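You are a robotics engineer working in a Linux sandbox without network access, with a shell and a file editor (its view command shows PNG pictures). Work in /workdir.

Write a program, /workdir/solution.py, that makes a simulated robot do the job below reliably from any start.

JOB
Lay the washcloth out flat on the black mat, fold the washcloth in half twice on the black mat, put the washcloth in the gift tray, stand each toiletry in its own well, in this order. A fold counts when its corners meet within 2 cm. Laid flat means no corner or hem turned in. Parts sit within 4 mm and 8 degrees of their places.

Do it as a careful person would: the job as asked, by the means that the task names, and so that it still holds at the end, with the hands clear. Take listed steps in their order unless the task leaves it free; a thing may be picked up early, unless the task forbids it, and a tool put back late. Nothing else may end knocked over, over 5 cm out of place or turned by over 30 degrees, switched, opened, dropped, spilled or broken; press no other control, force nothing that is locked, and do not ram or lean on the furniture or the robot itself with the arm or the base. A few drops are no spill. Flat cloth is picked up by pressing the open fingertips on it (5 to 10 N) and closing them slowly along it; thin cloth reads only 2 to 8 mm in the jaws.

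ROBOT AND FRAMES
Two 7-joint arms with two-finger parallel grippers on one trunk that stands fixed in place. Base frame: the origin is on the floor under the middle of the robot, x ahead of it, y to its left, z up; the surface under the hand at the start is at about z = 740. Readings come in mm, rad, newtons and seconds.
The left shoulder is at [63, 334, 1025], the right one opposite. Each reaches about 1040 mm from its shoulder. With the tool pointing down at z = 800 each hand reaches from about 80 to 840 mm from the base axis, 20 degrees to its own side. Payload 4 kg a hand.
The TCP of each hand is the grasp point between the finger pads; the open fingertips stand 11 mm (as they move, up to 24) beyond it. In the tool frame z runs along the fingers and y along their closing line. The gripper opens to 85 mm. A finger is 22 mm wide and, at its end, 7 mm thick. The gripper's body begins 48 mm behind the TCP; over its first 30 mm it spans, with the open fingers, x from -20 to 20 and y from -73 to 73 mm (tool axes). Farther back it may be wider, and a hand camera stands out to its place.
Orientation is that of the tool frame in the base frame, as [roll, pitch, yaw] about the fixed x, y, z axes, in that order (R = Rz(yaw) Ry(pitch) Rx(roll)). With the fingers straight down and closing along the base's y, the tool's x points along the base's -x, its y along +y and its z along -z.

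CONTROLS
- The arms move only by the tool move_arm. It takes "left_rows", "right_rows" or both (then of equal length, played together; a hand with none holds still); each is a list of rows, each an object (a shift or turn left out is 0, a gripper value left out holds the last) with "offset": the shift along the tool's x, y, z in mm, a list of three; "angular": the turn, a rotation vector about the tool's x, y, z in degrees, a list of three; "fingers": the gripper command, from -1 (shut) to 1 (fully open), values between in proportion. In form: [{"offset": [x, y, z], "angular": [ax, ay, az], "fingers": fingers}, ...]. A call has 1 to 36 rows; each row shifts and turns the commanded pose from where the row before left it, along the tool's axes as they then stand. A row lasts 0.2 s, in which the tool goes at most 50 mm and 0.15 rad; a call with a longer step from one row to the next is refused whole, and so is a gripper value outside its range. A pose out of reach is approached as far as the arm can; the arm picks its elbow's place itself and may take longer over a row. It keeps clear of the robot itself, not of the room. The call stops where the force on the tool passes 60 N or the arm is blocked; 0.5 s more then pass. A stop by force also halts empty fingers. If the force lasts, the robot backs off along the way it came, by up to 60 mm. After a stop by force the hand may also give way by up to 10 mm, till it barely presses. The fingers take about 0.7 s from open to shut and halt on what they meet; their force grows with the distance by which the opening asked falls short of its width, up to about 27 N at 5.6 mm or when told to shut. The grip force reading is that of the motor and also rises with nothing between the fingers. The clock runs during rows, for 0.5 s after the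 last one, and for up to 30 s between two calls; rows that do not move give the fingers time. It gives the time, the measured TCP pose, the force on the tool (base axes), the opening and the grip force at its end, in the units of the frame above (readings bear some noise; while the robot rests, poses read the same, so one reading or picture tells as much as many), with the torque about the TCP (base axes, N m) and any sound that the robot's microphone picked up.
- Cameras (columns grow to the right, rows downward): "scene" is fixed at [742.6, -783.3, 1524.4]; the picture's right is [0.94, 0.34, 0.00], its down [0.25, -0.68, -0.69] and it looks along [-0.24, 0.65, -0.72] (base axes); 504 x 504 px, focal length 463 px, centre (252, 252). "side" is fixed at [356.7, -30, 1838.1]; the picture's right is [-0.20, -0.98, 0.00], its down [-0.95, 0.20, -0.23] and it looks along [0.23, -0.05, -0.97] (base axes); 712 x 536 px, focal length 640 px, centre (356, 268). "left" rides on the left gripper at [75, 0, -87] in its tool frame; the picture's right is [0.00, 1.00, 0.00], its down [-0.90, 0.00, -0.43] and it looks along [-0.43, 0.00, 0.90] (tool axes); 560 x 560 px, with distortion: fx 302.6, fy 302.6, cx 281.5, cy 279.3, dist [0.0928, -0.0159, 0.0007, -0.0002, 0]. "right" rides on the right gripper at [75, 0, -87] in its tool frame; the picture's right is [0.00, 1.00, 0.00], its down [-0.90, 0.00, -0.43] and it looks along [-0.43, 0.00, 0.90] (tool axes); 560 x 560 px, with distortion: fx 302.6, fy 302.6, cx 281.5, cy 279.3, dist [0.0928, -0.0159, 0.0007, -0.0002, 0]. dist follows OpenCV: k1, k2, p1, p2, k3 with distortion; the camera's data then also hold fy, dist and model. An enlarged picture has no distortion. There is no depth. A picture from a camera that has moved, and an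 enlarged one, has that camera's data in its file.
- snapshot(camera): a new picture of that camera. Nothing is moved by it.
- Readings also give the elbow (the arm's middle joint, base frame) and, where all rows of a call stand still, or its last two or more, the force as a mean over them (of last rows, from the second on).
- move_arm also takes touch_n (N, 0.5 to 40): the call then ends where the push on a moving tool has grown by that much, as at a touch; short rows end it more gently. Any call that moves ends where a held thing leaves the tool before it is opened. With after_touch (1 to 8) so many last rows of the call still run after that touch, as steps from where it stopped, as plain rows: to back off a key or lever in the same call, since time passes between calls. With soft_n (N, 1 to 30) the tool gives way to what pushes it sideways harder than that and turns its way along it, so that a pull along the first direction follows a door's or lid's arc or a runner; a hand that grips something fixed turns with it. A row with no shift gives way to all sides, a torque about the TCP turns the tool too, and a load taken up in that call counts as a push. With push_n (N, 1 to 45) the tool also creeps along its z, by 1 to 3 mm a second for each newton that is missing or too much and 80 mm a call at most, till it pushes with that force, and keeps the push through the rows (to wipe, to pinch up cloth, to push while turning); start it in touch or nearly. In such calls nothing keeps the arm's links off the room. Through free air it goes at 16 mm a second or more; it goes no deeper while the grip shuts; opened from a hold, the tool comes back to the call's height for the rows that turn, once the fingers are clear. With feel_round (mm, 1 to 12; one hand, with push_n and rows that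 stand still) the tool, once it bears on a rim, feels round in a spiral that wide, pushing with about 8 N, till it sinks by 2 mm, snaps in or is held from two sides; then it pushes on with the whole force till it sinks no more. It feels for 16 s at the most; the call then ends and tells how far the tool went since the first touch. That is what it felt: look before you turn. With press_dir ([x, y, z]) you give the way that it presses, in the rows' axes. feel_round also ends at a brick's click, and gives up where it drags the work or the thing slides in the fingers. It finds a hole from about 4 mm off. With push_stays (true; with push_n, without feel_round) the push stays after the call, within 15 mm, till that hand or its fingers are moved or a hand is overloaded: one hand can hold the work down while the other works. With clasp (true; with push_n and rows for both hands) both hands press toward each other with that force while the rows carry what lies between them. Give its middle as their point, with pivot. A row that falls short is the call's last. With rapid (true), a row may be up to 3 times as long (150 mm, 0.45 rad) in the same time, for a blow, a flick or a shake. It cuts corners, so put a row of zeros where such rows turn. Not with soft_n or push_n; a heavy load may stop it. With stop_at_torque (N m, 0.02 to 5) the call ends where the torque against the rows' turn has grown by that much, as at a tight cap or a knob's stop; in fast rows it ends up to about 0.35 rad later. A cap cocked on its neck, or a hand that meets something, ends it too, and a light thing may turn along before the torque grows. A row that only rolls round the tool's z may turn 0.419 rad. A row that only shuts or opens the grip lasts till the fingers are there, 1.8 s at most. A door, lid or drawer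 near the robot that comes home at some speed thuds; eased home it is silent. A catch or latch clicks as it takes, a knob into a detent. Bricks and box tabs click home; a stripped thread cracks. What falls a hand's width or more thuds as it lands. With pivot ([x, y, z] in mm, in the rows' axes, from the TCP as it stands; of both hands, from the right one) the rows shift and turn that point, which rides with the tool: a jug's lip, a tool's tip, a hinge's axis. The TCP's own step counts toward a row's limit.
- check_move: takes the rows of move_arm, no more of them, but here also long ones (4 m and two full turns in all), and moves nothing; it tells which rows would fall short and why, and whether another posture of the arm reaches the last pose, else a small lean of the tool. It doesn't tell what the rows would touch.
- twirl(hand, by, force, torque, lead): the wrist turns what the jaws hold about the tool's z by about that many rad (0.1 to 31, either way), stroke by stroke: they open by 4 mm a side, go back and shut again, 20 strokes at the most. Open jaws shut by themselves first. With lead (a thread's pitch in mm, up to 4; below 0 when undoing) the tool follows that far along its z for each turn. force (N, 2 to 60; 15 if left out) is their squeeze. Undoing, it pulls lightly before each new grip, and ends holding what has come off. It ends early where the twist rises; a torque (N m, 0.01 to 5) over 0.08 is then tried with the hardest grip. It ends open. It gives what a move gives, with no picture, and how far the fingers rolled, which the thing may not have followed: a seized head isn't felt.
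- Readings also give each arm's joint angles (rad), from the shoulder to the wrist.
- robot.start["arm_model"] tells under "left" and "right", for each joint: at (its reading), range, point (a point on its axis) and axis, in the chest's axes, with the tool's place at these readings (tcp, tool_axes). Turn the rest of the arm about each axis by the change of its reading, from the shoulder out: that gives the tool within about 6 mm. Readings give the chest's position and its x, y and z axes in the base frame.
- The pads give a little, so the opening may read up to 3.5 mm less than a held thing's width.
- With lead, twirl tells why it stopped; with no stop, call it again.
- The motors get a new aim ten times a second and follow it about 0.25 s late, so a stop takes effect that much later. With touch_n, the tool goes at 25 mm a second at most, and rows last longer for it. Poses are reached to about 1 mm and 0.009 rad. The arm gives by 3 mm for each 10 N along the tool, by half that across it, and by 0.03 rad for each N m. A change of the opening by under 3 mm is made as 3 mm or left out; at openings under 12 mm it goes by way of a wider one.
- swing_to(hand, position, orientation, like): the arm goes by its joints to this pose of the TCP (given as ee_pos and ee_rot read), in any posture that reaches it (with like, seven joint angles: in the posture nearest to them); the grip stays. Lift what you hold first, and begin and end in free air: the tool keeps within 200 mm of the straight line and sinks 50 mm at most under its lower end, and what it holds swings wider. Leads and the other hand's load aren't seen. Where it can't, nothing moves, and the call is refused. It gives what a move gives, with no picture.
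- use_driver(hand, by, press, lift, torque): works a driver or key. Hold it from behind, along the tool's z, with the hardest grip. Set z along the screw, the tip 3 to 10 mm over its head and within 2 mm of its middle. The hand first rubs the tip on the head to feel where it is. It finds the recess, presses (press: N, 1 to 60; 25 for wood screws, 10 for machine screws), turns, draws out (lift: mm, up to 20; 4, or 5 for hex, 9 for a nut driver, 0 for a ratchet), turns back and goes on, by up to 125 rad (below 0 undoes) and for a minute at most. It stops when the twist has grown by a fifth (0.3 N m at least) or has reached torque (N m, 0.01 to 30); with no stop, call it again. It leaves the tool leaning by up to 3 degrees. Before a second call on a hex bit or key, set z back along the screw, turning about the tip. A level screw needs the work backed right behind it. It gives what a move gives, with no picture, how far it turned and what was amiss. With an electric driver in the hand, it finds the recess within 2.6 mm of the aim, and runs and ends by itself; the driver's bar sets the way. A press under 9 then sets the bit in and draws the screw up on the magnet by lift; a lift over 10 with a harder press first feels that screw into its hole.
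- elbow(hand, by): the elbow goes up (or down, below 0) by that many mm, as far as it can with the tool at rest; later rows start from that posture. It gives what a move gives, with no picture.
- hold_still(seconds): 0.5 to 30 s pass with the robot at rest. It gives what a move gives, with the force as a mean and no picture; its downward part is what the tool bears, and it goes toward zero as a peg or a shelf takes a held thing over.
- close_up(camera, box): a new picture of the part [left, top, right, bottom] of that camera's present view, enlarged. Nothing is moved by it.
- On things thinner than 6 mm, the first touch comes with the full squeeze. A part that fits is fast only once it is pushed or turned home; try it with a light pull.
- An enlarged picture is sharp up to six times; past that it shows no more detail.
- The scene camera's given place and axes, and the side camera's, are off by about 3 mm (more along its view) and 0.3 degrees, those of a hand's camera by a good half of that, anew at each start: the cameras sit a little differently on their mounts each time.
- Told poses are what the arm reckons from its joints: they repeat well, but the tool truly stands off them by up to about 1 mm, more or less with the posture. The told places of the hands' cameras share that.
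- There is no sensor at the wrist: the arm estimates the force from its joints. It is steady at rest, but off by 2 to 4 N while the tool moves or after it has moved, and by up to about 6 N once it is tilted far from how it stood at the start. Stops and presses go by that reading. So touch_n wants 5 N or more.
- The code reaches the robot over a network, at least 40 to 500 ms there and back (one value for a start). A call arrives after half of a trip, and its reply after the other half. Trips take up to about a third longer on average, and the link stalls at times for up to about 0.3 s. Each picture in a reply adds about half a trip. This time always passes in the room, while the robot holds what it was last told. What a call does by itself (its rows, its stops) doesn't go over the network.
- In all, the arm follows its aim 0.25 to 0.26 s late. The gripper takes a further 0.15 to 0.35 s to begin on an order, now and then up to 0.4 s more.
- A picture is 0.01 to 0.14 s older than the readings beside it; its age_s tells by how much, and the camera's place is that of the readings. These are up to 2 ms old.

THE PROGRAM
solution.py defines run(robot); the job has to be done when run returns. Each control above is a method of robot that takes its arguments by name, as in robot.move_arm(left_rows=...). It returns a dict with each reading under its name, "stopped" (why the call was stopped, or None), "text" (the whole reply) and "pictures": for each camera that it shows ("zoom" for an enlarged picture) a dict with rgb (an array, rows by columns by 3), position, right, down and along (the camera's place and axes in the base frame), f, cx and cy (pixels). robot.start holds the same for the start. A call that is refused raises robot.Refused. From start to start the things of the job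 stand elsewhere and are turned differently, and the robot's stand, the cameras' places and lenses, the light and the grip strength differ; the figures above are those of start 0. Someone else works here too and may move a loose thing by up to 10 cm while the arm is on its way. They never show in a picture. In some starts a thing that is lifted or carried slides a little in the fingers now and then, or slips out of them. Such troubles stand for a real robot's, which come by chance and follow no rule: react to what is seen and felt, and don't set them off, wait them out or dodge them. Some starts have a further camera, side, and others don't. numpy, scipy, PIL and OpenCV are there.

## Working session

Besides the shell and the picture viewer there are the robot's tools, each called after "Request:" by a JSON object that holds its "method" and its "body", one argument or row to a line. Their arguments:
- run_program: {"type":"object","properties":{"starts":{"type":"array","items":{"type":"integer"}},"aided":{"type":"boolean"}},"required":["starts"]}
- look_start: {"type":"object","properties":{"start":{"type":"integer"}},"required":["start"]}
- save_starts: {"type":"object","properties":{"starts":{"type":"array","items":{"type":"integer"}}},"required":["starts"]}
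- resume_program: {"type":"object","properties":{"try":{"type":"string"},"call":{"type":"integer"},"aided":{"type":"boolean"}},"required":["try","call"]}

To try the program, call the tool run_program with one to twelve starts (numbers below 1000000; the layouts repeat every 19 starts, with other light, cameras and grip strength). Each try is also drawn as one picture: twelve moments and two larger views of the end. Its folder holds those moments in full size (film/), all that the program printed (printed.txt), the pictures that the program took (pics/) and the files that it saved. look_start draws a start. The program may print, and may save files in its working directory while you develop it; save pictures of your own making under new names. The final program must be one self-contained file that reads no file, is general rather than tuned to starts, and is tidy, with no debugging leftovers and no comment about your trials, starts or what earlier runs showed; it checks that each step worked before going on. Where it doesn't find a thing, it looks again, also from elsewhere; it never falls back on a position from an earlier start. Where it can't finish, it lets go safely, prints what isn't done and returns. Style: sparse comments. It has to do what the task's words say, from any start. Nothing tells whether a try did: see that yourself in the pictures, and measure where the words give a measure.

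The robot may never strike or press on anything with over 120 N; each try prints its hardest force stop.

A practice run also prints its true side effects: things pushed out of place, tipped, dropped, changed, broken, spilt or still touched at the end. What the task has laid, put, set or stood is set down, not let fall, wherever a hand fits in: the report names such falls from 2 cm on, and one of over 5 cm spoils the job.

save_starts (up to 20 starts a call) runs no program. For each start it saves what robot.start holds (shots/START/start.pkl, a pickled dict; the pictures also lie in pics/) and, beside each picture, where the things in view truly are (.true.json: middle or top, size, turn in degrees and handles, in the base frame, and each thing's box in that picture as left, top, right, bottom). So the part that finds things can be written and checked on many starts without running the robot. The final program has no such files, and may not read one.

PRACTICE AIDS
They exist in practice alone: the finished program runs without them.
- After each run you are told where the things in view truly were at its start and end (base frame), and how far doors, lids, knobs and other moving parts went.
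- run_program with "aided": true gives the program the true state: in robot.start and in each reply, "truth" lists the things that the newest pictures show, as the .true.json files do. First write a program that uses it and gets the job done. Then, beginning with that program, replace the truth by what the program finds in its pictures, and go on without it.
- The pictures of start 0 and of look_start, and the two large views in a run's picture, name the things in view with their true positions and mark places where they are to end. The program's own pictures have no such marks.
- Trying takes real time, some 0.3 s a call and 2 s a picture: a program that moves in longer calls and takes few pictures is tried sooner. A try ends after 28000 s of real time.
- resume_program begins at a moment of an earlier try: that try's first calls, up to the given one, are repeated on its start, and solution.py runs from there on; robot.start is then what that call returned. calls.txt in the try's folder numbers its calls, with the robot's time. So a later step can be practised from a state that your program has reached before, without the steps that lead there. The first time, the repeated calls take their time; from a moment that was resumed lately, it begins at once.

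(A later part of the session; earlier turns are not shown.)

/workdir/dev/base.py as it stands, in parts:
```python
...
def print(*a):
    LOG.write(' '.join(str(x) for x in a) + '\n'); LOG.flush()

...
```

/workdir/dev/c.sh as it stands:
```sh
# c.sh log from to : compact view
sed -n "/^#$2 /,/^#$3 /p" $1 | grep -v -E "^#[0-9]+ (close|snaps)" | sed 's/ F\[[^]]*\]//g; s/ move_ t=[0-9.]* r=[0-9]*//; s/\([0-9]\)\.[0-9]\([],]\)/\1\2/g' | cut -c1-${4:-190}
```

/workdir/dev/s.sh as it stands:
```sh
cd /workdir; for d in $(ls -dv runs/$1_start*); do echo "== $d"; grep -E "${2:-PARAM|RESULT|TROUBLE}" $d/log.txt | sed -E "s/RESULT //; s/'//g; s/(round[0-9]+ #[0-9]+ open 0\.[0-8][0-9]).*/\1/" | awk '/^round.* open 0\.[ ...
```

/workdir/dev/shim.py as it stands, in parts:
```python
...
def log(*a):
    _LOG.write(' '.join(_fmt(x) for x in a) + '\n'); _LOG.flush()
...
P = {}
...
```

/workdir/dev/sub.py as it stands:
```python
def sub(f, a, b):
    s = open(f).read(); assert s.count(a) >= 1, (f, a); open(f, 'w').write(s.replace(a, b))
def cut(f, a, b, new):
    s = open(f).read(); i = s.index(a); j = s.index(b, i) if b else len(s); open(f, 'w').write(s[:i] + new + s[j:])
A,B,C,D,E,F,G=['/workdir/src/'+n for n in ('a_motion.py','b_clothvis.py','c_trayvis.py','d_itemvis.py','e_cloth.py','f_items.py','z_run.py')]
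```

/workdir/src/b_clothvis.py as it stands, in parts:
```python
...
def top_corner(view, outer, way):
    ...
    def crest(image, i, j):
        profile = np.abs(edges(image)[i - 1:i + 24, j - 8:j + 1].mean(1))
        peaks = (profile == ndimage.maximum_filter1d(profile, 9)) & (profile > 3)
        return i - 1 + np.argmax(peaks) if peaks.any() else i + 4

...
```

```bash
cd /workdir && cat > dev/s2.sh <<'EOF'
sh /workdir/dev/s.sh $1 | grep -v -E "^(smooth|f1raw)" | sed -E 's/ top [0-9]+ *$//; s/ spans.*//; s/ #[0-9]+ \[/ [/; s/== runs.[0-9]*_start/\n== /; s/PARAM //; s/ span 234//' | tr '\n' '|' | sed 's/||/\n/g'
EOF
sh dev/s2.sh 025
```

```text
|== 1|{t1: -30, t2: 0, tilt3: 20}|#20=0.31 plan 220|round1 #37 open 0.96 top 755|f1 [[4,4,12],[-1,13,8]] max 13|ahead -2.4 out [-0.8 13.8]|f2 left seen 13 [[4,2,6],[3,13,12],[-1,-1,17]] max 14|pinched [[4,2,6],[3,11,13],[-2,-5,16]] max 16|tracked True 37.95|ahead -7.1 out [-0.3 13.3]|f2 right seen 13 [[5,-1,6],[0,12,10],[-5,-2,15]] max 14|centre [-40.5, -8.9, 759.0]
== 4|{t1: -15, t2: 20, tilt3: 20}|#20=0.29 #49=0.83 brushed #55 open 0.97 top 753|f1 [[-1,6,17],[-3,11,9]] max 11|ahead -8.5 out [-0.3 15.8]|f2 left seen 15 [[-3,4,6],[1,10,13],[2,-5,20]] max 15|pinched [[-3,4,6],[1,8,13],[2,-6,20]] max 14|tracked True 92.25|ahead -16.2 out [-5.8 16.3]|f2 right seen 17 [[-6,-1,7],[-4,2,13],[-2,-13,20]] max 15|centre [-42.9, -1.6, 759.0]
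== 5|{t1: -30, t2: -15, tilt3: 20}|#20=0.31 round1 #49 open 0.98 top 753|f1 [[1,3,20],[-3,12,9]] max 12|ahead -0.7 out [-0.8 12.3]|f2 left seen 12 [[-3,4,5],[1,12,12],[4,1,18]] max 11|pinched [[-3,4,6],[0,11,13],[4,-2,18]] max 13|tracked True 93.59|ahead -7.6 out [-0.3 14.3]|f2 right seen 14 [[-4,1,5],[-4,10,12],[-5,-4,17]] max 14|centre [-42.5, -9.0, 759.0]
== 6|{t1: 0, t2: 0, tilt3: 20}|#18=0.31 plan 214|#35=0.86 brushed #42 open 0.98 top 757|f1 [[4,6,11],[-1,12,9]] max 12|ahead -3.8 out [-0.8 17.3]|f2 left seen 17 [[4,4,6],[6,13,12],[0,-2,18]] max 16|pinched [[4,4,7],[6,12,14],[-1,-6,19]] max 19|tracked True 175.96|ahead -14.8 out [-0.3 19.3]|f2 right seen 19 [[4,-2,7],[9,7,14],[-2,-12,19]] max 21|centre [-43.0, -1.6, 759.0]
== 8|{t1: -30, t2: 20, tilt3: 20}|#20=0.32 plan 205|#37=0.49 plan 59 span 137|round2 #54 open 0.95 top 761|plan 242|round3 #71 open 0.98 top 763|f1 [[4,4,5],[-3,12,8]] max 12|ahead 16.0 out [-1.3  4.3]|f2 left seen 20 [[3,4,5],[1,15,9],[1,9,16]] max 15|pinched [[4,5,5],[1,16,9],[0,10,16]] max 16|tracked True 91.64|ahead 12.7 out [-0.3  6.8]|f2 right seen 19 [[5,11,5],[1,27,7],[-1,20,14]] max 27|centre [-38.5, -4.2, 760.0]
== 9|{t1: -15, t2: -15, tilt3: 20}|#20=0.30 round1 #49 open 0.96 top 756|f1 [[-4,7,9],[-5,12,7]] max 13|ahead 7.1 out [-0.8  8.3]|f2 left seen 15 [[-4,6,5],[-6,17,9],[2,6,18]] max 18|pinched [[-4,6,5],[-6,17,9],[1,6,18]] max 18|tracked True 125.83|ahead 2.5 out [-0.8 12.3]|f2 right seen 14 [[-5,1,5],[-10,16,8],[-6,5,16]] max 19|centre [-36.7, -3.7, 760.0]
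== 10|{t1: -30, t2: 0, tilt3: 20}|#18=0.32 round1 #47 open 0.97 top 757|f1 [[7,4,10],[0,13,8]] max 13|ahead -4.5 out [-0.8 12.8]|f2 left seen 12 [[7,3,6],[2,8,14],[2,-1,19]] max 9|pinched [[7,3,6],[1,6,13],[0,-4,19]] max 10|tracked True 88.67|ahead -4.1 out [-0.3 11.8]|f2 right seen 11 [[2,0,6],[-3,9,10],[-6,-3,16]] max 12|centre [-41.2, -10.3, 759.0]
== 11|{t1: 0, t2: 20, tilt3: 20}|#20=0.31 round1 #49 open 0.96 top 754|f1 [[2,1,23],[-9,14,12]] max 17|ahead -5.7 out [-0.3 13.8]|f2 left seen 13 [[-5,3,6],[-3,8,14],[0,-7,18]] max 14|pinched [[-4,3,6],[-3,6,14],[-1,-10,18]] max 15|tracked True 173.71|ahead -11.5 out [-0.8 15.8]|f2 right seen 15 [[-6,3,5],[-5,6,12],[-4,-10,17]] max 16|centre [-43.2, 1.8, 759.0]
== 12|{t1: -30, t2: -15, tilt3: 20}|#20=0.30 round1 #50 open 0.98 top 756|f1 [[2,3,18],[2,11,9]] max 11|ahead 2.3 out [-1.3 11.3]|f2 left seen 13 [[-1,3,6],[5,14,14],[2,3,18]] max 14|pinched [[-1,4,6],[5,14,14],[2,1,18]] max 14|tracked True 62.37|ahead 1.7 out [-0.3 13.3]|f2 right seen 14 [[-2,7,5],[1,19,12],[-3,5,16]] max 19|centre [-40.9, -4.6, 759.0]
== 13|{t1: -15, t2: 0, tilt3: 20}|#22=0.30 round1 #51 open 0.98 top 754|f1 [[5,15,7],[-1,13,6]] max 15|ahead 10.8 out [-0.8  9.3]|f2 left seen 20 [[6,10,5],[-1,21,9],[4,14,16]] max 21|pinched [[5,10,5],[-1,21,9],[3,14,16]] max 21|tracked True 111.58|ahead 14.4 out [-3.8  9.3]|f2 right seen 23 [[5,11,5],[-4,26,8],[-3,18,15]] max 26|TROUBLE the corners of the folded washcloth do not meet
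== 14|{t1: -30, t2: 20, tilt3: 20}|#22=0.29 round1 #51 open 0.97 top 753|f1 [[-7,4,15],[-5,13,11]] max 13|ahead -4.9 out [-10.3  14.8]|f2 left seen 18 [[-8,4,4],[-6,9,9],[2,-5,18]] max 16|pinched [[-8,5,5],[-7,7,10],[1,-8,18]] max 17|tracked True 35.96|ahead -14.0 out [-0.3 15.8]|f2 right seen 15 [[-12,4,4],[-13,5,9],[-10,-12,17]] max 16|centre [-38.8, -1.8, 759.0]
== 16|{t1: 0, t2: -15, tilt3: 20}|#20=0.32 TROUBLE the arm could not carry the cloth there|#50=0.23 #65=0.41 plan 2 span 141|#82=0.73 plan 71 span 175|round4 #100 open 0.96 top 762|plan 245|round5 #117 open 0.95 top 765|f1 [[3,5,10],[0,16,8]] max 16|ahead 0.7 out [-0.3 13.8]|f2 left seen 14 [[1,5,6],[4,14,14],[0,0,18]] max 14|pinched [[1,5,6],[3,14,14],[-1,0,18]] max 14|tracked True 176.53|ahead -4.5 out [-0.3 15.8]|f2 right seen 15 [[0,4,6],[3,14,14],[-4,-2,19]] max 17|centre [-39.0, 0.5, 759.0]|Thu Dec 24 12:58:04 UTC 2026|
```

```bash
cd /workdir && sh dev/c.sh runs/025_start16/log.txt 31 47 200 | grep -v CORNER | cut -c1-200; grep -A14 "f1raw" runs/025_start13/log.txt | grep -E "LAYERS|RESULT"; grep -E "smooth" runs/025_start13/log.txt
```

```text
#31 | R [624,-104,840] w4.5 g14 | C 524,166,745 494,79,746 625,-106,818 657,116,746 o0.44 top831
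#32 | L [594,166,1026] w85.1 g0
#34 | L [526,164,1017] w85.1 g0
PAIR 0.29 0.24 106.79
#36 | L [642,101,854] w55.2 g0
#38 | L [641,101,808] w55.2 g0
#39 | L [641,101,770] w55.7 g0 | C 527,165,745 494,79,746 625,-106,817 657,115,746 o0.44 top830
#40 | L [641,101,767] w56.3 g2
#41 | L [627,87,772] w7.6 g5 | C 527,163,746 494,79,746 625,-106,818 628,87,751 o0.41 top830
#42 | L [626,87,782] w7.6 g4 | C 527,164,745 494,79,746 625,-106,817 626,86,761 o0.41 top830
#43 | L [627,194,1058] w4.8 g1 | R [627,-59,1058] w4.5 g13 | C 661,-7,745 611,-85,792 629,-51,1038 687,-70,833 o0.11 top1052
   >> stopped in row 14 (left hand): the held thing left the tool
TROUBLE the arm could not carry the cloth there
#44 | L [627,193,811] w0.0 g18 | R [626,-58,812] w4.5 g14 | C 662,-8,745 603,-108,788 628,-51,791 691,16,745 o0.22 top807
#45 | L [627,193,812] w54.9 g0 | R [626,-58,812] w54.9 g0 | C 662,-8,745 615,-117,781 618,-48,842 691,16,745 o0.23 top842
#46 | L [627,194,910] w54.9 g0 | R [626,-58,909] w55.2 g0 | C 662,-8,745 615,-118,779 562,-40,791 691,16,745 o0.23 top802
#47 | L [553,192,1118] w84.8 g0 | R [469,-248,970] w85.1 g0
RESULT f1raw #68 [[7,6,16],[1,14,8]] max 14 top 761 
LAYERS 1 top err [-7.5, 5.6] outer err [1.8, -0.7]
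LAYERS 1 top err [-0.8, 1.3] outer err [0.0, -0.2]
RESULT smooth #57 open 1.00 top 750 spans [279 273 276 276] diag [276 276] z [1 0 5 0] at [553  81] yaw 5
```

```bash
cd /workdir/dev && python3 - <<'EOF'
import glob,re,numpy as np
o=[]
for f in sorted(glob.glob('/workdir/runs/02[345]_start*/log.txt')):
    C=None
    for l in open(f):
        m=re.search(r'\| C (.*) o\d',l)
        if m: C=np.array([list(map(int,c.split(','))) for c in m.group(1).split()])
        if 'RESULT smooth' in l: S=C; c=C-C.mean(0); k=[np.argmax(c@[-1,1,0]),np.argmax(c@[-1,-1,0])]
        if 'RESULT f1 ' in l: o.append((C-S)[k,:2].ravel())
o=np.array(o); print(len(o),o.mean(0),o.min(0),o.max(0))
EOF
python3 t_top2.py 023,024,025 x=1
```

```text
32 [-0.46875  0.28125  0.375   -0.09375] [-3 -2 -1 -1] [3 2 4 1]
x=1  15#141[4, 7] 9#98[10, 2] 0#247[6, -5] 0#269[7, 1] 10#243[-7, 1] 10#249[-7, 1] 10#261[-6, 1] 10#269[2, 5] 13#239[-5, -1] 13#257[-5, 1] 16#320[0, 6] 2#353[1, 5] 2#369[1, 5] 4#94[0, 6] 4#286[0, 7] 4#305[-1, 6] 1#63[1, 7] 10#73[-3, 7] 13#71[-8, 6] 14#135[0, 5] 4#100[-1, 8] 5#94[-1, 7] 8#103[2, 8] 9#100[3, 8] 24 of 210 [0.3 0.7]
```

View /workdir/dev/v.png

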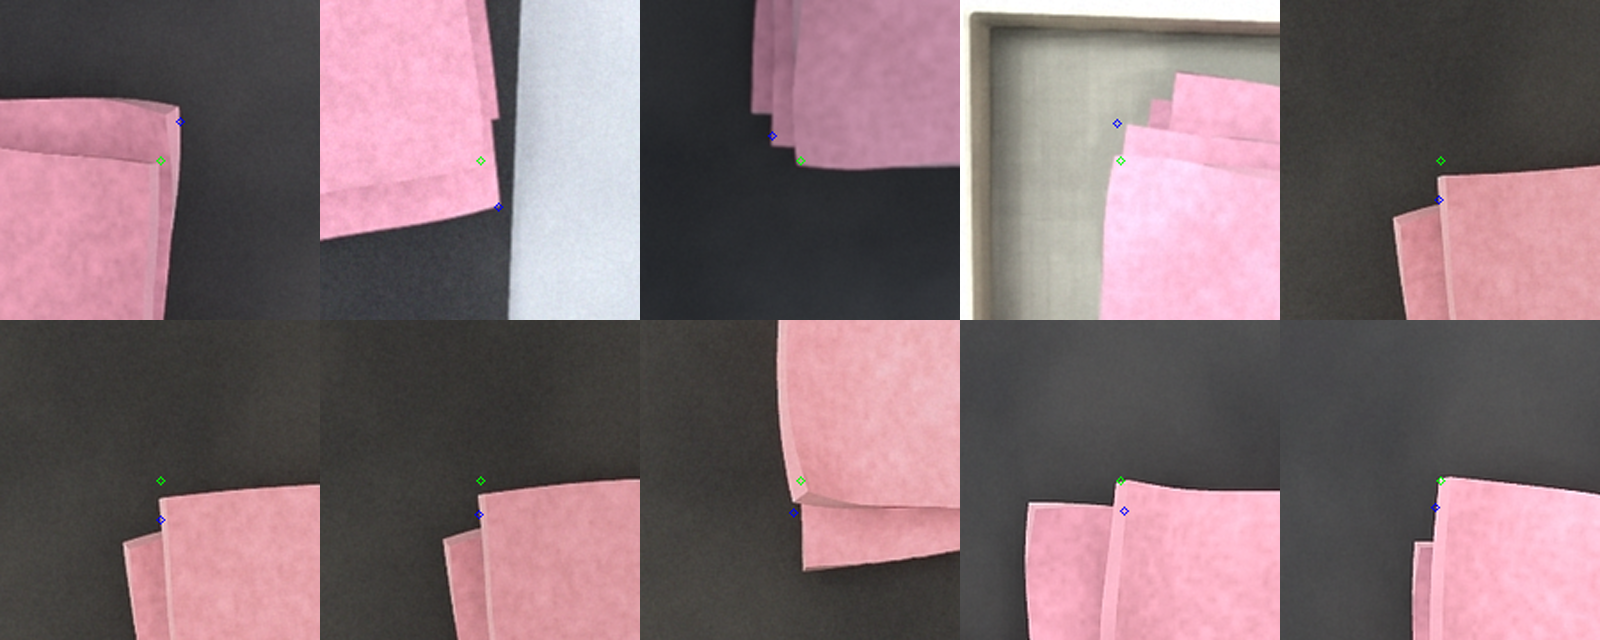

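```bash
cd /workdir/dev && python3 - <<'EOF'
from sub import *
sub(B, "[i - 1:i + 24, j - 8:j + 1]", "[i - P.get('i0',1):i + 24, j - P.get('j0',8):j - P.get('j1',-1)]")
sub(B, "return i - 1 + np.argmax(peaks)", "return i - P.get('i0',1) + np.argmax(peaks)")
sub(B, "(profile > 3)", "(profile > P.get('pk',3))")
EOF
python3 t_top2.py 023,024,025 j0=16,j1=5 j0=20,j1=8 j0=16,j1=5,i0=6 j0=16,j1=5,i0=6,pk=2.5 j0=20,j1=4,i0=4,pk=2.2 | cut -c1-420
```

```text
j0=16,j1=5  9#98[10, -2] 0#216[-1, 6] 0#247[6, 1] 10#249[-7, 1] 2#361[1, 6] 4#94[-1, 6] 1#63[1, 7] 10#73[-2, 7] 13#71[1, 6] 4#100[-1, 8] 8#97[1, 7] 8#103[2, 6] 12 of 210 [0.3 0.7]
j0=20,j1=8  0#216[-1, 6] 4#94[-1, 6] 1#63[1, 7] 10#73[-2, 6] 13#71[1, 5] 13#91[-8, -1] 4#100[-1, 8] 8#97[1, 5] 8#103[2, 8] 9#83[-6, -3] 10 of 210 [0.2 0.5]
j0=16,j1=5,i0=6  9#98[10, -2] 0#216[-1, 6] 0#247[6, 1] 10#249[-7, 1] 2#361[1, 6] 4#94[-1, 6] 1#63[1, 7] 10#73[-2, 7] 13#71[1, 6] 4#100[-1, 8] 8#97[1, 7] 8#103[2, 6] 12 of 210 [0.3 0.7]
j0=16,j1=5,i0=6,pk=2.5  3#117[1, -9] 0#129[0, -10] 0#216[-1, 6] 0#247[6, 1] 10#249[-7, -3] 2#142[-6, 2] 2#361[1, 6] 4#94[-1, 6] 1#63[1, 7] 10#73[-2, 7] 12#91[0, -8] 13#71[1, 6] 13#97[-8, 1] 4#100[-1, 8] 8#97[1, 7] 8#103[2, 6] 16 of 210 [0.2 0.6]
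j0=20,j1=4,i0=4,pk=2.2  0#216[-1, 6] 13#79[-7, 0] 2#150[6, -2] 2#361[1, 6] 4#94[-1, 6] 1#63[1, 7] 10#73[-2, 6] 12#91[0, -8] 13#71[1, 5] 13#97[-8, 1] 4#100[-5, 8] 8#97[1, 5] 8#103[2, 8] 9#77[-6, 1] 14 of 210 [0.2 0.6]
```

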